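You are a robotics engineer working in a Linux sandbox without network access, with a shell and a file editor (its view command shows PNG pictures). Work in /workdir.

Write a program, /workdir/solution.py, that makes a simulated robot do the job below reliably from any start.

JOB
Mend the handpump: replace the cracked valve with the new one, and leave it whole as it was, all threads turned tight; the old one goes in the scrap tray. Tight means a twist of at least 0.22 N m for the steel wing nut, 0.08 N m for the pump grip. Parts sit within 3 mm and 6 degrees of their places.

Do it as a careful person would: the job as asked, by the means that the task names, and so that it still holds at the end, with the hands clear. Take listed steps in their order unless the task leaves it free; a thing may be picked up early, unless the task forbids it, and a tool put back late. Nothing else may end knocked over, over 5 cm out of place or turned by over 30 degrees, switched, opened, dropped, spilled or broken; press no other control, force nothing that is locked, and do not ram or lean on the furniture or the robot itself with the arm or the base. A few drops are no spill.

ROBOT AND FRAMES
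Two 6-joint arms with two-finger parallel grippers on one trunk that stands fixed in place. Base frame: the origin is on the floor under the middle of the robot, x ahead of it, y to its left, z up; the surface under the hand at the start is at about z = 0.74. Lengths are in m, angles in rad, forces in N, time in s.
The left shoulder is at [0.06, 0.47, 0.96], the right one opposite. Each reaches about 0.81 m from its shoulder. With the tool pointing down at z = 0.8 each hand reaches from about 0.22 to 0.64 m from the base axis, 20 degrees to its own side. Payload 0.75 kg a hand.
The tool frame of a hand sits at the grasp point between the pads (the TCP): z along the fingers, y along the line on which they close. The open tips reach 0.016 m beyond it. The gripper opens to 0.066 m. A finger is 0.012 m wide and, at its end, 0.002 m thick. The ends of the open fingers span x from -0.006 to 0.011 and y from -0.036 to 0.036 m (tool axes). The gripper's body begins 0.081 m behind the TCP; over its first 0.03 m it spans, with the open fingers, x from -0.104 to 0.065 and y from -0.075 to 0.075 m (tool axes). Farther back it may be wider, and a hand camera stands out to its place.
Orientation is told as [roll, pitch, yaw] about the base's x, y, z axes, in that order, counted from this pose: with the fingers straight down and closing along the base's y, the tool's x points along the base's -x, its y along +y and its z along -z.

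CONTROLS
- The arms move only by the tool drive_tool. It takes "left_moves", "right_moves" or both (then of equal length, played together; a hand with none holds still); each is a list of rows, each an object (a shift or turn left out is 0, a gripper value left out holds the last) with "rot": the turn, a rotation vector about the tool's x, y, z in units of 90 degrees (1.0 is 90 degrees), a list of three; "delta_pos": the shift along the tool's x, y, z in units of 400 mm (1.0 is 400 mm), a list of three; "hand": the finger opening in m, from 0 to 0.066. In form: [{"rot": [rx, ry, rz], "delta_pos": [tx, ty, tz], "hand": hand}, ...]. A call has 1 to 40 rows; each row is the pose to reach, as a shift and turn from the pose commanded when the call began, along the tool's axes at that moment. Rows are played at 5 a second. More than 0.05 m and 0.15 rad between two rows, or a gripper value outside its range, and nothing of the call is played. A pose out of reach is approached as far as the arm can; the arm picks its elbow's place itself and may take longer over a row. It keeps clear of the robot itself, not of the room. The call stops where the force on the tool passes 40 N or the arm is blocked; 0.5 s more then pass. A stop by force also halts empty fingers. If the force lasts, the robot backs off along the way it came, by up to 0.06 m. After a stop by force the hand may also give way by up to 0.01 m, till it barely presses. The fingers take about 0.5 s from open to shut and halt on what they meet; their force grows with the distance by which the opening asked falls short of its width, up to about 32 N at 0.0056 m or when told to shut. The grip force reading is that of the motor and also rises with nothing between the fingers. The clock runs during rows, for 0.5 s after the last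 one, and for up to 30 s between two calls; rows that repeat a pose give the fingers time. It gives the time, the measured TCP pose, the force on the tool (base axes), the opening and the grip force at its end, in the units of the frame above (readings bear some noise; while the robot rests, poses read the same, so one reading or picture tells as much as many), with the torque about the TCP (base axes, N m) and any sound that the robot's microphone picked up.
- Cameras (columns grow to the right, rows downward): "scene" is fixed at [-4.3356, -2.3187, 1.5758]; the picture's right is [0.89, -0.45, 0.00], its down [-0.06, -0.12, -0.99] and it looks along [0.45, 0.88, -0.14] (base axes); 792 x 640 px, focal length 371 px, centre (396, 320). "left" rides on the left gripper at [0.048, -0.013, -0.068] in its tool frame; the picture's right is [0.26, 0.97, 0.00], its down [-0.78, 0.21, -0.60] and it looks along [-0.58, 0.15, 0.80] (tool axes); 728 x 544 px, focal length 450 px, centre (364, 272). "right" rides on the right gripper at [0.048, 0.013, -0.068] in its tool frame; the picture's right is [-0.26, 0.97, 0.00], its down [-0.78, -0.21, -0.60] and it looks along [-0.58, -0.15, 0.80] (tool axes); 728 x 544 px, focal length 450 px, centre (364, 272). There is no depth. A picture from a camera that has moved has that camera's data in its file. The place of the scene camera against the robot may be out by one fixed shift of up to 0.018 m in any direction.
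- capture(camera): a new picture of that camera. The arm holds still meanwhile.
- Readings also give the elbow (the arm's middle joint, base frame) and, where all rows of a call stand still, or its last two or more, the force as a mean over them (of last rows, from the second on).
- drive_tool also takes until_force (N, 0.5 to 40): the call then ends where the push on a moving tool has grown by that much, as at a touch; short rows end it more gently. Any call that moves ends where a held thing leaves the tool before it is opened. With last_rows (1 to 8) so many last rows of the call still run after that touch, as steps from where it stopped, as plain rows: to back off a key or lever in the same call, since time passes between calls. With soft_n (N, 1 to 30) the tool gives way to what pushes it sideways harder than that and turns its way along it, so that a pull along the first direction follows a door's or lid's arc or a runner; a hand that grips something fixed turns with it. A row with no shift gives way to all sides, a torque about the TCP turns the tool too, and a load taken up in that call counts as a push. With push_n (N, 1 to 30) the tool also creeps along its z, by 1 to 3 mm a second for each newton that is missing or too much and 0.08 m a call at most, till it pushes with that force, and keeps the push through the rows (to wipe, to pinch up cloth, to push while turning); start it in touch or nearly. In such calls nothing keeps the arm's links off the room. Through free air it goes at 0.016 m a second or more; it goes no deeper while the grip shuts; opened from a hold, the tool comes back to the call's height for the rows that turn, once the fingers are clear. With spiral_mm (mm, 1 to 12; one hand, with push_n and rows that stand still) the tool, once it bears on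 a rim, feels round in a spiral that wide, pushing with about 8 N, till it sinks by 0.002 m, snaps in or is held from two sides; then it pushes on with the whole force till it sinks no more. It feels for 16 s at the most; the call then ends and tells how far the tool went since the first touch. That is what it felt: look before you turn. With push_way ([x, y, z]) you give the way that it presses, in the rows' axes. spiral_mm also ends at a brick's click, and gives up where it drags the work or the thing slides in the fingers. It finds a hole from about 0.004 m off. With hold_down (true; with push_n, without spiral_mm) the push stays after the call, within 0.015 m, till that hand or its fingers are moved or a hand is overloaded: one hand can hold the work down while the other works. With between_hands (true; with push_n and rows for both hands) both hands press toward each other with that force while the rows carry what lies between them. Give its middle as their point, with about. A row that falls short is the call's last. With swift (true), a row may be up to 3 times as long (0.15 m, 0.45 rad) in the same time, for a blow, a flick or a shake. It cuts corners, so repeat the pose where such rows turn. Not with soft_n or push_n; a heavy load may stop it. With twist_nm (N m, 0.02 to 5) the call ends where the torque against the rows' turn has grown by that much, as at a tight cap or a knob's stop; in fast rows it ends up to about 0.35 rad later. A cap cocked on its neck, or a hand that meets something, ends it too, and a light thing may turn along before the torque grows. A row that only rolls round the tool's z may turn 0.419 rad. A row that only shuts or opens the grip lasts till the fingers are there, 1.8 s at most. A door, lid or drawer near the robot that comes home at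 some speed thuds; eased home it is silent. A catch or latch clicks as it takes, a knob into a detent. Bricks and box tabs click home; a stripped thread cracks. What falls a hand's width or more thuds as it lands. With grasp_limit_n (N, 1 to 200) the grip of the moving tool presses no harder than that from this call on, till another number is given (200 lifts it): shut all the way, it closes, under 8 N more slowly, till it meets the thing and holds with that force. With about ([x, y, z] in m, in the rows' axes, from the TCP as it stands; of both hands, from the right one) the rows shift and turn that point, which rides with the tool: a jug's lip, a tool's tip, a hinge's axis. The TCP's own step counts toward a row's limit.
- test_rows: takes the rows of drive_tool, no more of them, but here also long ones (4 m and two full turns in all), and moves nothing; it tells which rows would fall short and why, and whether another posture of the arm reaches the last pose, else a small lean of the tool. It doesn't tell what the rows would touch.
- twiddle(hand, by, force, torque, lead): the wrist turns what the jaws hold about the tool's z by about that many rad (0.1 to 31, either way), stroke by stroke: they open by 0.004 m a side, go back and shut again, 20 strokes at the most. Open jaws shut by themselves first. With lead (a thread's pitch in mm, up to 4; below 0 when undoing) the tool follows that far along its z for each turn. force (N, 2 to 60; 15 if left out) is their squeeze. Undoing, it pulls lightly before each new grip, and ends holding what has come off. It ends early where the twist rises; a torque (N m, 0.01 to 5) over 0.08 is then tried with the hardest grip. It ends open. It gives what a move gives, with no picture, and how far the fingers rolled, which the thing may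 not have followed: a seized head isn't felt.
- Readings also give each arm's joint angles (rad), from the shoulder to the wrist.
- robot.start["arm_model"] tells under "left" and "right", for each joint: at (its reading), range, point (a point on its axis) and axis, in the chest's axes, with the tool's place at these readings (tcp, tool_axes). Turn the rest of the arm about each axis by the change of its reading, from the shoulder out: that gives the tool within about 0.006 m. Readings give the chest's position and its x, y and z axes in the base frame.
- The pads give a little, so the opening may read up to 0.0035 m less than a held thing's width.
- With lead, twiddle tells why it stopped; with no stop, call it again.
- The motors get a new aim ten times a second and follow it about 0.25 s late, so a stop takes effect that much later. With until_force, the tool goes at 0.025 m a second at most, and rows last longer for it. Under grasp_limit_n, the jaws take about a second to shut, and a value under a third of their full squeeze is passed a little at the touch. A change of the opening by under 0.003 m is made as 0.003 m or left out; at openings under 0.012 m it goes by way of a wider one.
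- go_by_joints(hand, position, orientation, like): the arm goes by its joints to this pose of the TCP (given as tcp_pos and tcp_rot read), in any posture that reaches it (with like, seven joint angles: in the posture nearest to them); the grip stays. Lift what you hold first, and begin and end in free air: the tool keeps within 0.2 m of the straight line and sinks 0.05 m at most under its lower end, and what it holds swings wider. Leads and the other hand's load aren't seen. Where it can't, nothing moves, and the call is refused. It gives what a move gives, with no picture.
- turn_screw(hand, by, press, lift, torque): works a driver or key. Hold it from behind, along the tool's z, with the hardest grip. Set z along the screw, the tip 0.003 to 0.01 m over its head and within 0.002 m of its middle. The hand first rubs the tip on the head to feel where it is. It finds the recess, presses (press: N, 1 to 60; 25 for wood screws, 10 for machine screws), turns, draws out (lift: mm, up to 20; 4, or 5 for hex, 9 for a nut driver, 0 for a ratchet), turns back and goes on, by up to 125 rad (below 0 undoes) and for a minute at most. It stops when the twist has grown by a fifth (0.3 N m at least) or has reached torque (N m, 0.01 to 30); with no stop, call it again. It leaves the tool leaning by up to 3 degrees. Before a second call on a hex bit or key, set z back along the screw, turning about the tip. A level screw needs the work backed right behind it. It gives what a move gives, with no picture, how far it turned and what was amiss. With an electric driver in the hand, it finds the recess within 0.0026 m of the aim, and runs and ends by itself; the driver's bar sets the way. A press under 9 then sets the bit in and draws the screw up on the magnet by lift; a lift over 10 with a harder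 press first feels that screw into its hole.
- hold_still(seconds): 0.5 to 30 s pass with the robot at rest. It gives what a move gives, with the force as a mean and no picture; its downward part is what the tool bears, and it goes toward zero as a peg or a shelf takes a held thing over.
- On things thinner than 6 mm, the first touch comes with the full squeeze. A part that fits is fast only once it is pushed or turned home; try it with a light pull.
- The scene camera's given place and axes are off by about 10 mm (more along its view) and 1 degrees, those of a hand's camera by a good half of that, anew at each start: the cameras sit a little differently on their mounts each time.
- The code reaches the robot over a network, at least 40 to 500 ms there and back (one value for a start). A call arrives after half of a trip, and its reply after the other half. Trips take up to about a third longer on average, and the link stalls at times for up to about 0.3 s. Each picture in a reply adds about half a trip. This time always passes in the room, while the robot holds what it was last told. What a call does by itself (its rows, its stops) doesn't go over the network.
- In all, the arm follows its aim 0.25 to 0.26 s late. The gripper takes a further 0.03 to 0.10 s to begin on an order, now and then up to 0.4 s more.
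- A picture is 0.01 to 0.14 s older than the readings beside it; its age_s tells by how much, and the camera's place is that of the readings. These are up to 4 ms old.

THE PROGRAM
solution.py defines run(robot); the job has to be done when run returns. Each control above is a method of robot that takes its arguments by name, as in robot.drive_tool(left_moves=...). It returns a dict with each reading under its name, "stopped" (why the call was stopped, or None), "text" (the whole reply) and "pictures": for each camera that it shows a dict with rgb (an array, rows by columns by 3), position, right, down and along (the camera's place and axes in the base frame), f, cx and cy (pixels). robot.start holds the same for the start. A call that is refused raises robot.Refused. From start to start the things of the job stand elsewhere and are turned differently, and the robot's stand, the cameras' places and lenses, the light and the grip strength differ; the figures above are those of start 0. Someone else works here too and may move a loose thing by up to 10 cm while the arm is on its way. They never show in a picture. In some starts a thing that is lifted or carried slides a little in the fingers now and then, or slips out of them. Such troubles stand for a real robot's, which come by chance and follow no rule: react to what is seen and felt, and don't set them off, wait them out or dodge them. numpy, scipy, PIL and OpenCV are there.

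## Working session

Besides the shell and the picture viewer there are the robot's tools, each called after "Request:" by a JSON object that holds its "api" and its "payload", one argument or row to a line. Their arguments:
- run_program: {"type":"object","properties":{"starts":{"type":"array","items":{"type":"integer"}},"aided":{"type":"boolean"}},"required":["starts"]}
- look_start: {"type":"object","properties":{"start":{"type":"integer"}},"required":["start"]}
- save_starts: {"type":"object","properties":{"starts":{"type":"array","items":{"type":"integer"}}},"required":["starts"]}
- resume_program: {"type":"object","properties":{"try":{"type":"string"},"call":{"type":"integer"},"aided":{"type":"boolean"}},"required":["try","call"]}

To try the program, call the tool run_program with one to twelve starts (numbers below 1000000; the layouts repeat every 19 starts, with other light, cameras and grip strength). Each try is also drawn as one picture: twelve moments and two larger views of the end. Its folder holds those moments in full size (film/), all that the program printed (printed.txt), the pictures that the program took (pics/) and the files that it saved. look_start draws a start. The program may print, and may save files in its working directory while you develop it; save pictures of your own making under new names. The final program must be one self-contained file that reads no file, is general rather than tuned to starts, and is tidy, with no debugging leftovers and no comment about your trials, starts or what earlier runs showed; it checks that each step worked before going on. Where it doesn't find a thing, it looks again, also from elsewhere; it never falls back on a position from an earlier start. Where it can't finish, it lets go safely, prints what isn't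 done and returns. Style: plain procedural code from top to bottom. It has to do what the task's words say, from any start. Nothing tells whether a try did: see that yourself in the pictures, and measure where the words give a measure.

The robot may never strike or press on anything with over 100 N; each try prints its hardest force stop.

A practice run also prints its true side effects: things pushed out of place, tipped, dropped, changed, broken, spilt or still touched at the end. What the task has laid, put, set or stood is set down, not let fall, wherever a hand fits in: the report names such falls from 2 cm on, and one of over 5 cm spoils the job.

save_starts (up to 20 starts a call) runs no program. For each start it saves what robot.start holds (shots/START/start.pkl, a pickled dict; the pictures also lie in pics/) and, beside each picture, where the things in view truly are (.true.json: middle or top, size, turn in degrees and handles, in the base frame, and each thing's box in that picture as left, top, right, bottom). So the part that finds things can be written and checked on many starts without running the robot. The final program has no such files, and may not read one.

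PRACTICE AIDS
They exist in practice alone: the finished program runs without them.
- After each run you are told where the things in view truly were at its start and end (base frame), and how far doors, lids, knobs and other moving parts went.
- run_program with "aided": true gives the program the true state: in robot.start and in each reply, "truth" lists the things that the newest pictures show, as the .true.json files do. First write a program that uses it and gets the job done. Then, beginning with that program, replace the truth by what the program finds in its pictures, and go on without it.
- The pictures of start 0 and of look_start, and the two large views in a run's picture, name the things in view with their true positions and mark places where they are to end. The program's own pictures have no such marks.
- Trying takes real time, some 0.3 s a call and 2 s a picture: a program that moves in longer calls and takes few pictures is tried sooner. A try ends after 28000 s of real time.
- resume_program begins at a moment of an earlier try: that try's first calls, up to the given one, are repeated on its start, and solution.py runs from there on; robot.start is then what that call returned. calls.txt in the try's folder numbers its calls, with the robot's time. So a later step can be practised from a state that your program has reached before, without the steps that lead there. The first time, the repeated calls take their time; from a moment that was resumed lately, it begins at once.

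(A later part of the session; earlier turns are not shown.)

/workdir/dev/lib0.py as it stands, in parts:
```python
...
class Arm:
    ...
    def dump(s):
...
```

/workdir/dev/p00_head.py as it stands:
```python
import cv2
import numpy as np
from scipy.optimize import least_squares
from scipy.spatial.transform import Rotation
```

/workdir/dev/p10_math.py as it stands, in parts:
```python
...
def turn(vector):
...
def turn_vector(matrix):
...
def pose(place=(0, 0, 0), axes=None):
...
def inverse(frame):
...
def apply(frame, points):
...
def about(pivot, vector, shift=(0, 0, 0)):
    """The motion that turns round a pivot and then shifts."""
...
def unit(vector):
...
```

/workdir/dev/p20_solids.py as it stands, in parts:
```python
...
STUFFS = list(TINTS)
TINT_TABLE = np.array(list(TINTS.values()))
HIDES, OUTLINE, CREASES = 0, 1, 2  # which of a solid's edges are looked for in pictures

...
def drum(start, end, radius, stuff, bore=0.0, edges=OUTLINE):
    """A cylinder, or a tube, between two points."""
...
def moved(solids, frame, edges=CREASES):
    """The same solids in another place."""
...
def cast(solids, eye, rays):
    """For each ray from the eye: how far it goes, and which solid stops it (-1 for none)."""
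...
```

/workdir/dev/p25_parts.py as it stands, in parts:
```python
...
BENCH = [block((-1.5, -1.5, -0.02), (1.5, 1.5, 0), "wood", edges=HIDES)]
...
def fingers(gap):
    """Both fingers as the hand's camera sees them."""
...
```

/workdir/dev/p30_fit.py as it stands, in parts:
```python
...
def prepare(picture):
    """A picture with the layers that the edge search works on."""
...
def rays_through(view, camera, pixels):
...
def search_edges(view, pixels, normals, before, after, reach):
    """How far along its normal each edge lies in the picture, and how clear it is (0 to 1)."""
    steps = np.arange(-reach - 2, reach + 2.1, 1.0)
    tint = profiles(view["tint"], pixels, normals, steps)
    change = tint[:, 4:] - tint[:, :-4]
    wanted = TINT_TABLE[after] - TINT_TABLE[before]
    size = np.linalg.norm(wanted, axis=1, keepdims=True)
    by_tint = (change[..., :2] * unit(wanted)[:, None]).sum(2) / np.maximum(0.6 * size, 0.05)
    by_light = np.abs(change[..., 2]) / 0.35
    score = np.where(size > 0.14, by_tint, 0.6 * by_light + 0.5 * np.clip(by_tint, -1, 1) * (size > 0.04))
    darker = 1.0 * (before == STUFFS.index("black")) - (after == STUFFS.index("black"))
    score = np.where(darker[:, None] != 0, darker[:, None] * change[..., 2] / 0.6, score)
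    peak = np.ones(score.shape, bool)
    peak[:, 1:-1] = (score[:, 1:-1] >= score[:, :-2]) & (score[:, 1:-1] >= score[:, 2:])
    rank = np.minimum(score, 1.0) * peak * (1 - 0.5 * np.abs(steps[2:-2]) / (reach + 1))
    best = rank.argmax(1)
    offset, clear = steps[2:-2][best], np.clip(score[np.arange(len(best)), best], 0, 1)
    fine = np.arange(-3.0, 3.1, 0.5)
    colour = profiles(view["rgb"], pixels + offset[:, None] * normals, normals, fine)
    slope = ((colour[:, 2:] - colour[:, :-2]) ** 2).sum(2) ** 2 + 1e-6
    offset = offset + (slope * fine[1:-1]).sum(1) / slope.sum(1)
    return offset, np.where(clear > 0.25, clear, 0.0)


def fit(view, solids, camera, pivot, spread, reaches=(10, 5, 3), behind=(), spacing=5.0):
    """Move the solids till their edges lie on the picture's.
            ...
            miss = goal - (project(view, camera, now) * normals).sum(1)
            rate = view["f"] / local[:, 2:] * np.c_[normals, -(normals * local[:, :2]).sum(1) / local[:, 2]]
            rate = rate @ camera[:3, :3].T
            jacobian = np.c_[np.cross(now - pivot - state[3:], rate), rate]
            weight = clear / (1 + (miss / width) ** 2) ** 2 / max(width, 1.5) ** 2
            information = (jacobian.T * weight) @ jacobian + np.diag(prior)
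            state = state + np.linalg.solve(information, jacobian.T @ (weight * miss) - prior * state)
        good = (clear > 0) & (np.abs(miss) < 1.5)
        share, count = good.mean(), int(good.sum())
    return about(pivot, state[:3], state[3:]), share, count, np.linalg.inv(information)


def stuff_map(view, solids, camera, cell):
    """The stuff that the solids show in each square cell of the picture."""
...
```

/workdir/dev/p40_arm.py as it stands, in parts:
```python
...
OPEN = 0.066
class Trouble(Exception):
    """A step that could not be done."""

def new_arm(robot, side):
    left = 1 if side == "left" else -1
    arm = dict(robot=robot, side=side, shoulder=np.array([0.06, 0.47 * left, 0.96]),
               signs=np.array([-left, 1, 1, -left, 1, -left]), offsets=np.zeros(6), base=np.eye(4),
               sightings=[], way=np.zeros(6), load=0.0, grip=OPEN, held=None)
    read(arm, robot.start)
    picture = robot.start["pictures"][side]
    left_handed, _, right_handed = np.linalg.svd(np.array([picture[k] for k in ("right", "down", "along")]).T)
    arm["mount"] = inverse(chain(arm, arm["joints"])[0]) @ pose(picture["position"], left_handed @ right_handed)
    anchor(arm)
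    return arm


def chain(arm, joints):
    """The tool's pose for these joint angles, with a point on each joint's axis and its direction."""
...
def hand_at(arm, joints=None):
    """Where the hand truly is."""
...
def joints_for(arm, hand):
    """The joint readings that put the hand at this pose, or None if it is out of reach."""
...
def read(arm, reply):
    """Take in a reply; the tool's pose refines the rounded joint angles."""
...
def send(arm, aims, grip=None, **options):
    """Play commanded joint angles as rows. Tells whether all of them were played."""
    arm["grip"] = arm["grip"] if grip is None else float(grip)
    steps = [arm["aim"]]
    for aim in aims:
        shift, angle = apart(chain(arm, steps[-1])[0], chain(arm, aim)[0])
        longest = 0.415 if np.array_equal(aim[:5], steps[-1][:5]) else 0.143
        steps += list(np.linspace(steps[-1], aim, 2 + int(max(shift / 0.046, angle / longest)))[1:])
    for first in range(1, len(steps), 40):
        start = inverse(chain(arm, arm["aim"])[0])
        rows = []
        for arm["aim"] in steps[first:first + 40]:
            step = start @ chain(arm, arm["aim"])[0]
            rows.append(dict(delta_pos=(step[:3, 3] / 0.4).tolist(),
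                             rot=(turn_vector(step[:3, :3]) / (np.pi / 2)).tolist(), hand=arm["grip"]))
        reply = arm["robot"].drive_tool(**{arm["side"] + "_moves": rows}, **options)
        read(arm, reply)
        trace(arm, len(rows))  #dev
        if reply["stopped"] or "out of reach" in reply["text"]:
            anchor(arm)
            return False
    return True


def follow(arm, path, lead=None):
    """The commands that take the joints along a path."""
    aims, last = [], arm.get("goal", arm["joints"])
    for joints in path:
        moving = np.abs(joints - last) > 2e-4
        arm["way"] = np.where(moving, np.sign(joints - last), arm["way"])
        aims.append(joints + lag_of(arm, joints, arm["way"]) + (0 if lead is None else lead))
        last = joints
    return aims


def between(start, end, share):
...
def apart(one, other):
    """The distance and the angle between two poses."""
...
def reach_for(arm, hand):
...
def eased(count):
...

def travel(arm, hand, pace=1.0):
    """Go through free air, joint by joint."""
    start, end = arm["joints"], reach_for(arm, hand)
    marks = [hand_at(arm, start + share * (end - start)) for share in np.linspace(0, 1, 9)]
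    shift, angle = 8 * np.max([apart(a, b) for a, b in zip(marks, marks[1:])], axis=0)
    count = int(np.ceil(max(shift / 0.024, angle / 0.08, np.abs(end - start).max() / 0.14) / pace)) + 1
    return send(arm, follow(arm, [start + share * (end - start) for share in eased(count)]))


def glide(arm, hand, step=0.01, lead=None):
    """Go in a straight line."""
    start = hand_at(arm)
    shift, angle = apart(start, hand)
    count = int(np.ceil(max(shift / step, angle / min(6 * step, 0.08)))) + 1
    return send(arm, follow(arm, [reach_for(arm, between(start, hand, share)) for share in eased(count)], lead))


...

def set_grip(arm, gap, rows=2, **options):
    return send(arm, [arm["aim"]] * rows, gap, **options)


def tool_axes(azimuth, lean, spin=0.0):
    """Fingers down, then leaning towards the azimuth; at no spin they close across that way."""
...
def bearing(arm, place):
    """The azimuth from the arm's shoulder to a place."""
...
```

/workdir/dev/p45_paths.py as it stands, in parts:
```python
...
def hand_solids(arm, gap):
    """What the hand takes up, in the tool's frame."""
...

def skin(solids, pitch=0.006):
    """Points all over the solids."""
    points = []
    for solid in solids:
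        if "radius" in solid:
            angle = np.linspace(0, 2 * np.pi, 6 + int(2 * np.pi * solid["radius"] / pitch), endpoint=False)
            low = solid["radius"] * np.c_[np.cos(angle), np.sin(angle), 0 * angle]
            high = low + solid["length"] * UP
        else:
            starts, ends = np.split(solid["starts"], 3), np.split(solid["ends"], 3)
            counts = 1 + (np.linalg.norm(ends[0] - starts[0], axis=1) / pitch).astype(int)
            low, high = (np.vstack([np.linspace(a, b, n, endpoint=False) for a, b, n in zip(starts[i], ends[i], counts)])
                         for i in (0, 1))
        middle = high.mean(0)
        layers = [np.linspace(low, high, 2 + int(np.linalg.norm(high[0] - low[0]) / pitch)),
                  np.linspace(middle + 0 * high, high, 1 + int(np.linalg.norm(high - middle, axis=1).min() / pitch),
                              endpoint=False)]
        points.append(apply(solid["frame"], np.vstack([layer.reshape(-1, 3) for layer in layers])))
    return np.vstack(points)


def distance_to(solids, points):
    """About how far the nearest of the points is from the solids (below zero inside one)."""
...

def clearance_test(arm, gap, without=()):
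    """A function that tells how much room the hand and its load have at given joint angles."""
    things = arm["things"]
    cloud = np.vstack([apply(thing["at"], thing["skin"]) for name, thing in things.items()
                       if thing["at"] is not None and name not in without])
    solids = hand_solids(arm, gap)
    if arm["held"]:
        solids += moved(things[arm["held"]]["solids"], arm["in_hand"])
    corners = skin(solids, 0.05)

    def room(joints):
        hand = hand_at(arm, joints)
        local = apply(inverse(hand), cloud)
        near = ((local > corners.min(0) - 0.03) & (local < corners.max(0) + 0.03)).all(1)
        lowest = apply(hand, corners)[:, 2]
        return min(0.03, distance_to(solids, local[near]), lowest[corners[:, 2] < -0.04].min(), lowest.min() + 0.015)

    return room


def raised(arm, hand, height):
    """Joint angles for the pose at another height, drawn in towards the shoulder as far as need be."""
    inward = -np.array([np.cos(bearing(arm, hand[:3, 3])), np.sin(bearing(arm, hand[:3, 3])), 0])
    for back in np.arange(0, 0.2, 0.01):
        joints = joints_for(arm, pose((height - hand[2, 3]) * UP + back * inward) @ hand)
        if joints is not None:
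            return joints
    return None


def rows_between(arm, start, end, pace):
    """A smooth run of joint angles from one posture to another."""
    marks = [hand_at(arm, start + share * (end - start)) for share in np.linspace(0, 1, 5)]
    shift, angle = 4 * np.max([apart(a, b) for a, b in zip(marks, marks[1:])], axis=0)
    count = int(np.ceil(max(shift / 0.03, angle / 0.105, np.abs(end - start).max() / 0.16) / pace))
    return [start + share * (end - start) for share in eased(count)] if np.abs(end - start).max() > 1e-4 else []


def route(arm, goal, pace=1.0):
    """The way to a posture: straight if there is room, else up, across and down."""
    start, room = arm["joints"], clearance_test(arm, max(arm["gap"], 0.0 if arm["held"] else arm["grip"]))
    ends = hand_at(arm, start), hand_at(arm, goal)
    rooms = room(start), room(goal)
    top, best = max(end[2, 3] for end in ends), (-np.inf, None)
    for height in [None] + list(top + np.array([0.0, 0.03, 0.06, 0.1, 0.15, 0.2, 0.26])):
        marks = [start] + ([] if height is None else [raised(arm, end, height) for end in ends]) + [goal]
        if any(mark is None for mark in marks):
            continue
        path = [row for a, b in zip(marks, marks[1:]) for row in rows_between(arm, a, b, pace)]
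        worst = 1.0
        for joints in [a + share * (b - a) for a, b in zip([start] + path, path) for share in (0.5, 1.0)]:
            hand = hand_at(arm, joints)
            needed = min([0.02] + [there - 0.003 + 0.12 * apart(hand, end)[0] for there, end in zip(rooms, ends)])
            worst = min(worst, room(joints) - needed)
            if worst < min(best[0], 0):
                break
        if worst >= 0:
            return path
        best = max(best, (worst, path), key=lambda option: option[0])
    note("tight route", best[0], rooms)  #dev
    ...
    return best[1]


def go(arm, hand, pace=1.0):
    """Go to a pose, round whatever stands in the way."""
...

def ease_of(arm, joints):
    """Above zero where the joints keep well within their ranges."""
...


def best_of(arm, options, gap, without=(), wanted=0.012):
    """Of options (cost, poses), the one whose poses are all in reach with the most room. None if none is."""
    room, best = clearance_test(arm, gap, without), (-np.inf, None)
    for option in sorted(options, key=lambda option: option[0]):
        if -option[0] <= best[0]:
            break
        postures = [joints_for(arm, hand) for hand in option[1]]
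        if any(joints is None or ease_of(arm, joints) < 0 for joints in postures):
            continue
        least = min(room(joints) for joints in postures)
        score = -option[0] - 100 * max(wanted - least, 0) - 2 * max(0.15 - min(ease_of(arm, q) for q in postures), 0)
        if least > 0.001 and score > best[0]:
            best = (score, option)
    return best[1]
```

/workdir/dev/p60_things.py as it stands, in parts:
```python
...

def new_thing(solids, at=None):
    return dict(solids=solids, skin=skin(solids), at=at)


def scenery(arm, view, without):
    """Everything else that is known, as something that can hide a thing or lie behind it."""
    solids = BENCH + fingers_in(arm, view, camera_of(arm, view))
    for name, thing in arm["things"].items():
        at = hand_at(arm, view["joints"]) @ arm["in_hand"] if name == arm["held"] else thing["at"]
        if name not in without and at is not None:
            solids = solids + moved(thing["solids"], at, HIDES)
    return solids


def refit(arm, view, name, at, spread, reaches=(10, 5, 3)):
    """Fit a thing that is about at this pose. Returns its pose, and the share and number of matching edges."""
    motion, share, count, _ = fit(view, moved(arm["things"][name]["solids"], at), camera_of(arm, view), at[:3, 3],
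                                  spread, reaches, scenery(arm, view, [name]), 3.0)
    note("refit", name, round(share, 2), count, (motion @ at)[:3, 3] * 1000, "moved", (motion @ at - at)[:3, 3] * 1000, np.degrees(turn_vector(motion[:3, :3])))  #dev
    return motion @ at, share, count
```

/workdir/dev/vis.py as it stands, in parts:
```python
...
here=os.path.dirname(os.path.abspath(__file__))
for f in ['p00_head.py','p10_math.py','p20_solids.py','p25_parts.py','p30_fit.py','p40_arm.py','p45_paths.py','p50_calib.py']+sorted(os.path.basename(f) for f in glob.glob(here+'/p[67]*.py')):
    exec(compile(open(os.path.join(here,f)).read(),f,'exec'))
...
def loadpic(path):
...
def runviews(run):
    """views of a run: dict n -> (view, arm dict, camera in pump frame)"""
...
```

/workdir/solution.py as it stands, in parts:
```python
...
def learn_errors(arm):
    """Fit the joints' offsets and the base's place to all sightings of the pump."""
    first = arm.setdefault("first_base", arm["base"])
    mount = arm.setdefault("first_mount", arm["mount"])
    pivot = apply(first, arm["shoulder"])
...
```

```bash
cd /workdir/runs; for r in 013 015 016; do echo "#### $r"; awk '/^def truth/{f=1} f' ${r}_start4/solution.py | sed -n '10,$p' | cut -c1-220; done; sed 's/ lag=/ /' 013_start4/log.txt | grep -v "TRUTH pump" | cut -c1-175 | head -30
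```

```text
#### 013
TIP=np.array([.003,0,FINGER_END])
def at_tip(place,axes): return pose(np.asarray(place)-axes@TIP,axes)
def run(robot):
    L=load_arm(robot,'/workdir/runs/011_start4/L.pkl'); anchor(L)
    set_grip(L,0,1)
    ax=tool_axes(np.pi/2,-0.05)
    a0=np.radians(136-90); z=.162+.0033+.009; r=.022; a1=a0
    travel(L,at_tip([r*np.cos(a0),.06+r*np.sin(a0),.205],ax),1.5)
    glide(L,at_tip([r*np.cos(a0),.06+r*np.sin(a0),z],ax))
    for n in (2,1,1,.5,.5,.5,.5,.5,.5,.5):
        path=[]
        for k in range(int(12*n)):
            a0+=np.pi/6; z+=.00125/12
            path.append(reach_for(L,at_tip([r*np.cos(a0),.06+r*np.sin(a0),z],ax)))
        send(L,follow(L,path))
        tip=apply(hand_at(L),TIP)-[0,.06,0]
        t=truth(L,['nut']); note('turns',(a0-a1)/2/np.pi, 'z',z*1000, 'tip r',np.hypot(*tip[:2])*1000,'a',np.degrees(heading(tip)),'z',tip[2]*1000)
    glide(L,at_tip([r*np.cos(a0),.06+r*np.sin(a0),.215],ax))
    set_grip(L,.05,1)
    truth(L,['nut'])
    save_arm(L,'L.pkl')
#### 015
TIP=np.array([.003,0,FINGER_END])
def at_tip(place,axes): return pose(np.asarray(place)-axes@TIP,axes)
def fork_joints(arm,y,z,az,lean):
    axes=tool_axes(az,lean)
    return reach_for(arm,pose(np.array([0,y,z])-axes@[0,0,FINGER_END-.008],axes))
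def with_roll(q,roll): return np.r_[q[:5],roll]
def run(robot):
    L=load_arm(robot,'/workdir/runs/013_start4/L.pkl'); anchor(L)
    set_grip(L,.026,1)
    # take off the left nut
    ax=tool_axes(np.radians(48),0)
    travel(L,at_tip([0,.06,.2],ax),1.5)
    glide(L,at_tip([0,.06,.169+.004],ax),.008)
    set_grip(L,0)
    truth(L,['nut'])
    glide(L,at_tip([0,.06,.2],ax),.005)
    truth(L,['nut'])
    glide(L,at_tip([-.1,.1,.2],ax),.02)
    ax=tool_axes(0,0)
    travel(L,at_tip([-.13,.1,.03],ax),1.5)
    truth(L,['nut'])
    glide(L,at_tip([-.13,.1,.003],ax),.005)
    set_grip(L,.026)
    glide(L,at_tip([-.13,.1,.05],ax),.02)
    truth(L,['nut'])
    glide(L,at_tip([-.12,.05,.26],ax),.03)
    az,lean=-.25,.245
    y=-.06; under=.162; wings=np.pi/2
    travel(L,hand_at(L,fork_joints(L,y,.25,az,lean)),1.5)
    q=fork_joints(L,y,under+.016,az,lean)
    h0=heading(hand_at(L,q)[:3,0])
    # joint 6 grows with a counter-clockwise turn for the left arm
    start=q[5]+wrap(wings+np.radians(20)-h0,np.pi)
    start-=np.pi*np.round((start+1.8-q[5])/np.pi)
    note('q',q,'start',start)
    send(L,follow(L,[with_roll(L['joints'],start)]))
    glide(L,hand_at(L,with_roll(fork_joints(L,y,under+.04,az,lean),start)))
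    for k in range(13):
        low=fork_joints(L,y,under+.016,az,lean); high=fork_joints(L,y,under+.016+.019,az,lean)
        end=start+np.radians(210)
        path=[with_roll(low,start)]*2+[with_roll(low,a) for a in np.linspace(start,end,10 if k else 20)[1:]]
        send(L,follow(L,path))
        if k in (0,1,5,11,12): truth(L,['nut','grip'])
        under=min(under+.000625,.1692)
        path=[with_roll(high,end-.12)]+[with_roll(high,a) for a in np.linspace(end-.12,start,10)[1:]]
        send(L,follow(L,path))
    truth(L,['nut','grip'])
    save_arm(L,'L.pkl')
#### 016
TIP=np.array([.003,0,FINGER_END])
def at_tip(place,axes): return pose(np.asarray(place)-axes@TIP,axes)
def run(robot):
    L=load_arm(robot,'/workdir/runs/015_start4/L.pkl'); anchor(L)
    ax=tool_axes(np.radians(-81),.2)
    travel(L,at_tip([0,-.06,.2],ax),1.5)
    glide(L,at_tip([0,-.06,.169+.004],ax),.008)
    set_grip(L,0)
    glide(L,at_tip([0,-.06,.25],ax),.008)
    truth(L,['nut'])
    ax=tool_axes(np.radians(-20),.2)
    travel(L,at_tip([-.13,.02,.25],ax),1.5)
    glide(L,at_tip([-.13,.02,.02],ax),.025)
    glide(L,at_tip([-.13,.02,.003],ax),.005)
    set_grip(L,.026)
    glide(L,at_tip([-.13,.02,.2],ax),.03)
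    set_grip(L,OPEN,1)
    truth(L,['nut'])
    travel(L,pose([-.05,.16,.25],tool_axes(-.7,.5)),1.5)
    ax=tool_axes(np.radians(-80),np.radians(75))
    def side(back,z): return pose(np.array([0,0,z])-ax[:,2]*.005+back*np.array([-np.cos(np.radians(80)),np.sin(np.radians(80)),0]),ax)
    note(joints_for(L,side(.13,.12)),joints_for(L,side(0,.095)),joints_for(L,side(0,.25)))
    travel(L,side(.14,.13),1)
    sight_pump(L,look(L),BASE+STACK)
    glide(L,side(.08,.095),.02)
    sight_pump(L,look(L),BASE+STACK)
    glide(L,side(.035,.095),.015)
    sight_pump(L,look(L),BASE+STACK)
    glide(L,side(.0,.095),.008)
    truth(L,['pump','spout'])
    save_arm(L,'L0.pkl')
    set_grip(L,0)
    truth(L,['pump','spout'])
    L['load']=1.0
    glide(L,side(.0,.12),.005)
    truth(L,['pump','spout'])
    glide(L,side(.0,.16),.005)
    truth(L,['pump','spout','valve','cage'])
    glide(L,side(.0,.26),.01)
    truth(L,['pump','spout','valve','cage'])
    save_arm(L,'L.pkl')
   . l t=131.9 n=1 p=[  2.04  59.25 232.12] gap=0.0 F=[-0.5 -0.5 -1. ] T=[ 0.01 -0.07  0.01] [ 0.03 -1.03 -0.58 -0.05 -0.23 -0.02]  
   . l t=136.2 n=18 p=[ 16.    78.46 221.75] gap=0.0 F=[-4.2  0.9 -0.4] T=[ 0.   -0.03 -0.03] [-0.34 -0.49 -0.84  0.    0.    0.59]  
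   . l t=137.9 n=5 p=[ 15.55  79.71 192.2 ] gap=0.0 F=[ 0.8 -0.9  2.1] T=[0.   0.09 0.01] [-0.26 -0.27 -0.18 -0.2  -0.07  0.17]  
   . l t=143.4 n=24 p=[  7.11  57.35 195.14] gap=0.0 F=[-3.8 -5.6  3.1] T=[-0.07 -0.1   0.03] [-2.74 -1.55 -0.1  -1.06 -1.21 -0.43]  
picture 1 (truth)
      TRUTH steel wing nut [0.49, 0.36, 0.918] yaw -6.0 tilt 0 [0.907, 0.929] [0.042, 0.018, 0.022]
turns 1.9999999999999991 z 176.79999999999973 tip r 9.492943028554302 a -45.41829889567472 z 178.89087935002456
   . l t=145.2 n=12 p=[  5.07  61.25 195.75] gap=0.0 F=[-0.3  0.6 -4.7] T=[ 0.02 -0.16  0.03] [-2.46  2.38 -6.39 -0.88  6.61 -0.82] stopped in row 5 (left hand): the force on 
picture 2 (truth)
      TRUTH steel wing nut [0.49, 0.36, 0.918] yaw 22.0 tilt 0 [0.907, 0.929] [0.042, 0.018, 0.022]
turns 2.9999999999999982 z 178.04999999999959 tip r 6.9037085522937005 a -26.335710057839773 z 179.48030840854244
   . l t=149.4 n=12 p=[ 14.93  67.23 197.29] gap=0.0 F=[ 4.7 -4.4  1.6] T=[-0.03  0.02  0.09] [-1.54 -1.79  0.22 -0.53 -0.07 -0.33]  ['stops so far: 1, the hardest at 41 N']
picture 3 (truth)
      TRUTH steel wing nut [0.49, 0.36, 0.919] yaw -126.0 tilt 0 [0.908, 0.93] [0.042, 0.018, 0.022]
turns 3.9999999999999973 z 179.29999999999947 tip r 15.272328084534555 a 12.07382846686986 z 181.01716905677725
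   . l t=151.6 n=6 p=[-12.61  59.02 197.09] gap=0.0 F=[-4.5  4.4  1.8] T=[-0.04  0.01 -0.01] [ 1.63 -0.21 -1.09  0.28  0.25  0.43]  ['stops so far: 1, the hardest at 41 N']
picture 4 (truth)
      TRUTH steel wing nut [0.49, 0.36, 0.919] yaw 65.0 tilt 0 [0.909, 0.93] [0.042, 0.018, 0.022]
turns 4.4999999999999964 z 179.9249999999994 tip r 13.306811510326067 a -159.2748352782889 z 180.74259942374567
   . l t=153.8 n=6 p=[ 15.18  68.82 199.68] gap=0.0 F=[ 4.7 -3.6  0.3] T=[ 0.16 -0.03  0.08] [-1.33 -1.72  0.33 -0.54 -0.27 -0.27]  ['stops so far: 1, the hardest at 41 N']
picture 5 (truth)
      TRUTH steel wing nut [0.49, 0.36, 0.92] yaw -122.0 tilt 0 [0.909, 0.931] [0.042, 0.018, 0.022]
turns 4.9999999999999964 z 180.54999999999933 tip r 15.919870197572614 a 17.463235002060976 z 183.4022592127938
   . l t=156.0 n=6 p=[-16.52  48.63 198.04] gap=0.0 F=[-3.9  0.9 -1.2] T=[-0.05 -0.01 -0.04] [ 0.3  -0.06 -1.38 -0.04  0.35  0.19]  ['stops so far: 1, the hardest at 41 N']
picture 6 (truth)
      TRUTH steel wing nut [0.49, 0.36, 0.92] yaw 58.0 tilt 0 [0.909, 0.931] [0.042, 0.018, 0.022]
turns 5.499999999999999 z 181.17499999999924 tip r 22.38489302225355 a -137.32820636586283 z 181.71006637623694
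   . l t=158.1 n=6 p=[ 16.42  78.07 199.23] gap=0.0 F=[ 4.6 -1.1  0.1] T=[-0.02  0.04  0.09] [-0.37 -1.92  0.31 -0.02 -0.39 -0.48]  ['stops so far: 1, the hardest at 41 N']
picture 7 (truth)
      TRUTH steel wing nut [0.49, 0.36, 0.92] yaw -126.0 tilt 0 [0.909, 0.931] [0.042, 0.018, 0.022]
```

```bash
cd /workdir/dev; python - <<'E'
s=open('p40_arm.py').read()
s=s.replace("def new_arm(robot, side):","def new_arm(robot, side, things):")
s=s.replace("sightings=[], way=np.zeros(6), load=0.0, grip=OPEN, held=None)","things=things, sightings=[], way=np.zeros(6), load=0.0, grip=OPEN)")
s=s.replace("    aims, last = [], arm.get(\"goal\", arm[\"joints\"])","    aims, last = [], arm[\"joints\"]")
i=s.index("def travel("); j=s.index("def glide(")
s=s[:i]+s[j:]
i=s.index("def glide("); j=s.index("def set_grip(")
s=s[:i]+'''def line_to(arm, start, hand, step):
    """Joint angles along a straight line, about a step apart."""
    shift, angle = apart(start, hand)
    count = int(np.ceil(max(shift / step, angle / min(6 * step, 0.08)))) + 1
    return [reach_for(arm, between(start, hand, share)) for share in eased(count)]


def glide(arm, hand, step=0.01, lead=None):
    """Go in a straight line. Returns the lead that would have made the joints arrive exactly."""
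    if not send(arm, follow(arm, line_to(arm, hand_at(arm), hand, step), lead)):
        raise Trouble(f"the {arm['side']} hand was stopped on its way")
    return np.clip(reach_for(arm, hand) - arm["joints"] + (0 if lead is None else lead), -0.02, 0.02)


'''+s[j:]
open('p40_arm.py','w').write(s)

s=open('p30_fit.py').read()
s=s.replace('''        share, count = good.mean(), int(good.sum())''','''        plain = np.linalg.norm(TINT_TABLE[after] - TINT_TABLE[before], axis=1) > CLEAR_TINT
        share, count = np.average(good, weights=np.where(plain, 1.0, 0.5)), int(good.sum())''')
s=s.replace("np.where(size > 0.14,","np.where(size > CLEAR_TINT,")
open('p30_fit.py','w').write(s)
s=open('p20_solids.py').read()
s=s.replace("HIDES, OUTLINE, CREASES =","CLEAR_TINT = 0.14  # stuffs that differ by less are told apart by their brightness\nHIDES, OUTLINE, CREASES =")
# skin belongs with the solids
p=open('p45_paths.py').read()
i=p.index("def skin("); j=p.index("def clearance_test(")
s=s.rstrip('\n')+"\n\n\n"+p[i:j]
p=p[:i]+p[j:]
open('p20_solids.py','w').write(s)
i=p.index("def clearance_test("); j=p.index("def raised(")
p=p[:i]+'''def new_thing(solids, at=None):
    return dict(solids=solids, skin=skin(solids), at=at, holder=None, in_hand=None)


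def place_of(thing):
    """A thing's pose, or None if it is not known."""
    return hand_at(thing["holder"]) @ thing["in_hand"] if thing["holder"] else thing["at"]


def note_place(thing, at):
    if thing["holder"]:
        thing["in_hand"] = inverse(hand_at(thing["holder"])) @ at
    else:
        thing["at"] = at


def hand_over(thing, arm):
    """Note that the thing is now held by this arm, or by none."""
    at = place_of(thing)
    thing["holder"] = arm
    note_place(thing, at)


def held_by(arm):
    return [thing for thing in arm["things"].values() if thing["holder"] is arm]


def clearance_test(arm, gap, without=()):
    """A function that tells how much room the forearm, the hand and its load have at given joint angles."""
    other = arm["other"]
    cloud = np.vstack([apply(hand_at(other), skin(hand_solids(other, other["gap"]), 0.02))] +
                      [apply(place_of(thing), thing["skin"]) for name, thing in arm["things"].items()
                       if place_of(thing) is not None and thing["holder"] is not arm and name not in without])
    solids = hand_solids(arm, gap)
    for thing in held_by(arm):
        solids += moved(thing["solids"], thing["in_hand"])
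    corners, tall = skin(solids, 0.05), cloud[cloud[:, 2] > 0.08][::3]

    def room(joints):
        tool, points, _ = chain(arm, joints + arm["offsets"])
        hand = arm["base"] @ tool
        local = apply(inverse(hand), cloud)
        near = ((local > corners.min(0) - 0.03) & (local < corners.max(0) + 0.03)).all(1)
        heights = apply(hand, corners)[:, 2]
        forearm = [drum(*apply(arm["base"], points[2:4]), 0.04, "black")]
        return min(0.03, distance_to(solids, local[near]), distance_to(forearm, tall),
                   heights[corners[:, 2] < -0.04].min(), heights.min() + 0.015)

    return room


'''+p[j:]
p=p.replace('0.0 if arm["held"] else arm["grip"]','0.0 if held_by(arm) else arm["grip"]')
p=p.replace('''def route(arm, goal, pace=1.0):''','''def route(arm, goal, without):''').replace('arm["grip"]))\n    ends','arm["grip"]), without)\n    ends')
p=p.replace("def rows_between(arm, start, end, pace):","def rows_between(arm, start, end):").replace(" / 0.16) / pace))"," / 0.16)))").replace("rows_between(arm, a, b, pace)","rows_between(arm, a, b)")
i=p.index("def go("); j=p.index("def ease_of(")
p=p[:i]+'''def go(arm, hand, without=()):
    """Go to a pose, round whatever stands in the way."""
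    for _ in range(2):
        if send(arm, follow(arm, route(arm, reach_for(arm, hand), without))):
            return
    raise Trouble(f"the {arm['side']} arm was stopped on its way")


'''+p[j:]
i=p.index("def best_of(")
p=p[:i]+'''def best_of(arm, options, gap, without=(), wanted=0.012):
    """Of options (cost, hand poses, ...), the best one whose poses are all in reach and clear of things.

    Its cost is raised for lack of room. None if there is no such option.
    """
    room, best = clearance_test(arm, gap, without), None
    for option in sorted(options, key=lambda option: option[0]):
        if best and option[0] >= best[0]:
            break
        postures = [joints_for(arm, hand) for hand in option[1]]
        ease = min(-1 if joints is None else ease_of(arm, joints) for joints in postures)
        least = min(room(joints) for joints in postures) if ease > 0 else 0
        cost = option[0] + 100 * max(wanted - least, 0) + 2 * max(0.15 - ease, 0)
        if least > 0.001 and (not best or cost < best[0]):
            best = (cost,) + option[1:]
    return best


'''
open('p45_paths.py','w').write(p)
E
cat > p50_calib.py <<'E'
# ---------------------------------------------------------------- looking, and learning the arms' errors

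def look(arm):
    """A new picture from the hand's camera, with where the joints and the fingers are."""
    view = prepare(arm["robot"].capture(camera=arm["side"])["pictures"][arm["side"]])
    view.update(joints=arm["joints"], gap=arm["gap"], camera=hand_at(arm) @ arm["mount"])
    keep(arm, view)  #dev
    return view


def scenery(arm, view, without=()):
    """Whatever else is known, as something that can hide a thing or lie behind it."""
    other = arm["other"]
    solids = BENCH + moved(fingers(view["gap"]), view["camera"] @ inverse(arm["mount"]), HIDES)
    if np.linalg.norm(hand_at(other)[:2, 3]) < 0.3:
        solids += moved(hand_solids(other, other["gap"]), hand_at(other), HIDES)
    for name, thing in arm["things"].items():
        if name not in without and place_of(thing) is not None:
            solids += moved(thing["solids"], place_of(thing), HIDES)
    return solids


def learn_mount(arm, views):
    """Find the camera's place on the hand from the fingers in its pictures. Tells in how many it did."""
    nominal, results = arm["mount"], []
    for view in views:
        for start in [nominal] + results:
            motion, share, count, _ = fit(view, fingers(view["gap"]), start, start[:3, 3], [0.01] * 3 + [0.006] * 3,
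                                          reaches=(60, 30, 12, 5, 3))
            note("mount", share, count, (inverse(motion) @ start - nominal)[:3, 3] * 1000)  #dev
            if share > 0.8 and count > 100:
                results.append(inverse(motion) @ start)
                break
    if results:
        arm["mount"] = pose(np.mean(results, axis=0)[:3, 3], Rotation.from_matrix(np.array(results)[:, :3, :3]).mean().as_matrix())
    return len(results)


def blue_of(view):
    return view["tint"][..., 0] > 0.08


def aim_by_blue(view, solids, camera, hiding):
    """Turn the camera so that the model's blue covers the picture's. Returns it and how well the two agree."""
    cell, margin = 8, 14
    wide = dict(view, centre=view["centre"] + margin * cell, size=view["size"] + 2 * margin * cell)
    model = stuff_map(wide, solids, camera, cell) == STUFFS.index("blue")
    free = np.isin(stuff_map(view, hiding, camera, cell), [STUFFS.index("room"), STUFFS.index("wood")])
    seen = cv2.resize(blue_of(view).astype(np.float32), free.shape[::-1], interpolation=cv2.INTER_AREA)
    score = cv2.matchTemplate(model.astype(np.float32), ((2 * seen - 1) * free).astype(np.float32), cv2.TM_CCORR)
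    shift = (np.array(np.unravel_index(score.argmax(), score.shape))[::-1] - margin) * cell
    rays = rays_through(view, camera, [view["centre"], view["centre"] + shift])
    return pose(camera[:3, 3], turn(np.cross(*rays)) @ camera[:3, :3]), score.max() / max(model.sum(), 1)


def sight_pump(arm, view, rough=False, names=("base",)):
    """Fit these parts of the pump in a picture and, if they fit, learn the camera's place and the arm's errors."""
    solids = sum((moved(arm["things"][name]["solids"], place_of(arm["things"][name])) for name in names), [])
    if rough:
        view["camera"] = aim_by_blue(view, solids, view["camera"], scenery(arm, view, arm["things"]))[0]
    motion, share, count, covariance = fit(
        view, solids, view["camera"], view["camera"][:3, 3], [0.1] * 3 + [0.02] * 3 if rough else [0.02] * 3 + [0.004] * 3,
        (24, 16, 8, 4, 3) if rough else (8, 4, 3), scenery(arm, view, names))
    camera = inverse(motion) @ view["camera"]
    note("sight", round(share, 2), count, "off", (camera - hand_at(arm) @ arm["mount"])[:3, 3] * 1000, np.degrees(apart(camera, hand_at(arm) @ arm["mount"])[1]).round(2))  #dev
    if share < 0.6 or count < 120:
        view["camera"] = hand_at(arm, view["joints"]) @ arm["mount"]
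        return False
    _, points, axes = chain(arm, view["joints"])
    place = apply(inverse(arm["base"]), camera[:3, 3])
    rates = np.vstack([arm["base"][:3, :3] @ axes.T, arm["base"][:3, :3] @ np.cross(axes, place - points).T])
    covariance = 2 * covariance + 0.0005 ** 2 * rates @ rates.T + np.diag([0.0005 ** 2] * 3 + [0.0001 ** 2] * 3)
    arm["sightings"].append((view["joints"], camera, np.linalg.inv(np.linalg.cholesky(covariance))))
    learn_errors(arm)
    view["camera"] = camera
    return True


def learn_errors(arm):
    """Fit the joints' offsets and the base's place to all sightings of the pump."""
    first = arm.setdefault("first_base", arm["base"])
    mount = arm.setdefault("first_mount", arm["mount"])
    pivot = apply(first, arm["shoulder"])
    spread = np.r_[np.radians([1, 0.6, 0.6, 4, 2, 4]), np.radians([0.5, 0.5]), arm["base_spread"], 0.01,
                   np.radians([0.1] * 3), [0.0002] * 3]

    def install(values):
        values = values * spread
        arm["offsets"] = values[:6]
        arm["base"] = about(pivot, values[6:9], values[9:12]) @ first
        arm["mount"] = about((0, 0, 0), values[12:15], values[15:]) @ mount

    def misses(values):
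        install(values)
        out = [values]
        for joints, camera, weight in arm["sightings"]:
            model = hand_at(arm, joints) @ arm["mount"]
            miss = weight @ np.r_[turn_vector(model[:3, :3] @ camera[:3, :3].T), (model - camera)[:3, 3]]
            out.append(miss / (1 + miss @ miss / 25) ** 0.25)
        return np.concatenate(out)

    arm["errors"] = least_squares(misses, arm.get("errors", np.zeros(len(spread))), max_nfev=12, xtol=1e-4).x
    install(arm["errors"])


def watching(arm, target, axes, distance):
    """The hand's pose that has the target near the middle of its picture, a little away from the fingers."""
    return pose(target - axes @ apply(arm["mount"], distance * unit([0, -0.1, 1])), axes)


def look_at(arm, target, distance, lean=0.0, swing=0.0, spin=0.0):
    """Take a picture of a place, as nearly as can be with this lean and swung this far round it."""
    target, options = np.asarray(target, float), []
    wanted = bearing(arm, target) + swing
    hiding = [solid for thing in arm["things"].values() if thing["holder"] is None and thing["at"] is not None
              for solid in moved(thing["solids"], thing["at"])]
    for farther in (1.0, 1.2, 1.5):
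        for more in np.radians(np.arange(-30, 61, 10)):
            for aside in np.radians(np.arange(-105, 106, 15)):
                hand = watching(arm, target, tool_axes(wanted + aside, lean + more, spin), distance * farther)
                options.append((abs(more) + 0.4 * abs(aside) + 1.5 * (farther - 1), [hand]))
    eyes = np.array([apply(option[1][0], arm["mount"][:3, 3]) for option in options])
    start = target + 0.1 * unit(eyes - target)
    blocked = [cast(hiding, a, unit(b - a)[None])[1][0] >= 0 if option[0] < 1.0 else True
               for a, b, option in zip(start, eyes, options)]
    best = best_of(arm, [(cost + 0.8 * hidden, hands) for (cost, hands), hidden in zip(options, blocked)], OPEN, wanted=0.025)
    if best is None:
        return None
    if not held_by(arm):
        arm["grip"] = OPEN
    go(arm, best[1][0])
    return look(arm)


E
cat > dev_hooks.py <<'E'
import pickle, time, io
np.set_printoptions(precision=2, suppress=True, linewidth=220)
_LOG = open("log.txt", "w")
_N = [0, 0]
def note(*a):
    print(*a, file=_LOG, flush=True)
def trace(arm, n):
    r = arm["reply"]; h = hand_at(arm)
    extra = [l for l in r["text"].split("\n") if not l.startswith(("left_", "right_", "chest", "time", "stops so far", "left joints", "right joints"))]
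    note(f"   . {arm['side'][0]} t={r['time_s']} n={n} p={h[:3,3]*1000} gap={arm['gap']*1000:.1f} F={arm['force']} T={arm['torque']} lag={np.degrees(arm['aim']-arm['joints'])}", r["stopped"] or "", extra or "")
def _dump(arm, name, light):
    class P(pickle.Pickler):
        def persistent_id(self, o):
            if o is arm["robot"]: return "robot"
            if isinstance(o, dict) and "text" in o and "stopped" in o: return "reply"
            if light and any(o is t["skin"] for t in arm["things"].values()): return "skin"
    with open(name, "wb") as f: P(f).dump(arm)
def _load(name, robot=None):
    class U(pickle.Unpickler):
        def persistent_load(self, k): return robot if k == "robot" else None
    return U(open(name, "rb")).load()
def keep(arm, view):
    _N[0] += 1
    _dump(arm, f"view{_N[0]:03d}.pkl", True)
    note(f"picture {_N[0]} {arm['side']} t={arm['reply']['time_s']}")
    for t in _N[1] or []:
        if "centre" in t and "crusher" not in t["name"]:
            note("      TRUTH", t["name"], t["centre"], "yaw", t["yaw"], "tilt", t["tilt"], t["foot_top_z"])
def spy(robot):
    cap = robot.capture
    def capture(**k):
        r = cap(**k); _N[1] = r.get("truth"); return r
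    robot.capture = capture
def checkpoint(left, k):
    t = max(left["reply"]["time_s"], left["other"]["reply"]["time_s"])
    left["step"] = k
    _dump(left, f"state{k:02d}.pkl", False); note(f"===== checkpoint {k} t={t}")
def restore(robot, name):
    left = _load(name, robot); r = robot.hold_still(seconds=0.5)
    for a in (left, left["other"]): read(a, r)
    return left, left["other"]
E
grep -n "def \|^[A-Z_]* =" p45_paths.py
```

```text
3:def hand_solids(arm, gap):
17:def new_thing(solids, at=None):
21:def place_of(thing):
26:def note_place(thing, at):
33:def hand_over(thing, arm):
40:def held_by(arm):
44:def clearance_test(arm, gap, without=()):
55:    def room(joints):
68:def raised(arm, hand, height):
78:def rows_between(arm, start, end):
86:def route(arm, goal, without):
113:def go(arm, hand, without=()):
121:def ease_of(arm, joints):
126:def best_of(arm, options, gap, without=(), wanted=0.012):
```

```bash
cd /workdir/dev; cat > m8.py <<'E'
from vis import *
for run in ('019_start4','020_start4'):
    R=runviews(run); m0=None
    for n,(f,a) in R.items():
        v,c=loadpic(f); m=inverse(chain(a,a['joints'])[0])@c
        m0=m if m0 is None else m0
        print(run[:3],n,(m-m0)[:3,3]*1000,np.degrees(turn_vector(m[:3,:3]@m0[:3,:3].T)).round(2))
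E
python m8.py
```

```text
019 1 [0. 0. 0.] [0. 0. 0.]
019 2 [-0.1576  0.2024 -0.7965] [-0.03 -0.02 -0.01]
019 3 [-0.216   0.2856 -0.7377] [-0.02 -0.05  0.02]
019 4 [ 0.1311 -0.1476 -0.7245] [ 0.   -0.01 -0.06]
019 5 [-0.5336  0.754  -0.3797] [-0.03 -0.11  0.01]
019 6 [0.2131 0.0363 0.1297] [ 0.11  0.1  -0.03]
019 7 [-0.5444  0.1378 -0.9002] [ 0.1   0.09 -0.04]
019 8 [-0.2673  0.1216 -0.5089] [-0.04 -0.01  0.01]
019 9 [-0.1878  0.219  -0.3497] [ 0.    0.   -0.04]
019 10 [-0.1549  0.4033 -0.5241] [ 0.01  0.01 -0.08]
019 11 [-0.2084  0.2764 -0.6354] [-0.02 -0.02  0.02]
019 12 [-0.3469 -0.399  -0.3684] [ 0.2  -0.03 -0.02]
019 13 [-0.5578  0.4457 -0.0515] [ 0.01 -0.01 -0.08]
019 14 [ 0.078   0.0666 -0.2498] [ 0.01 -0.04 -0.05]
019 15 [-0.2088  0.4018  0.0643] [ 0.05 -0.1   0.04]
020 1 [0. 0. 0.] [0. 0. 0.]
020 2 [ 0.1531 -0.0003  0.3394] [ 0.03  0.02 -0.15]
020 3 [ 0.2195 -0.0738  0.4403] [ 0.04  0.04 -0.14]
020 4 [ 0.1331 -0.2088  0.311 ] [ 0.08  0.05 -0.14]
020 5 [-0.137  -0.3283  0.1483] [ 0.04 -0.   -0.14]
020 6 [0.0246 0.1214 0.2247] [ 0.03  0.02 -0.12]
020 7 [-0.1808 -0.1975  0.3246] [ 0.02  0.01 -0.11]
020 8 [ 0.185  -0.3499 -0.2765] [ 0.02 -0.03 -0.16]
020 9 [ 0.2208 -0.0918  0.1862] [ 0.02  0.03 -0.11]
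020 10 [-0.379  -0.2261 -0.0429] [ 0.01 -0.02 -0.1 ]
020 11 [ 0.2327 -0.1885  0.1838] [ 0.03  0.01 -0.08]
```

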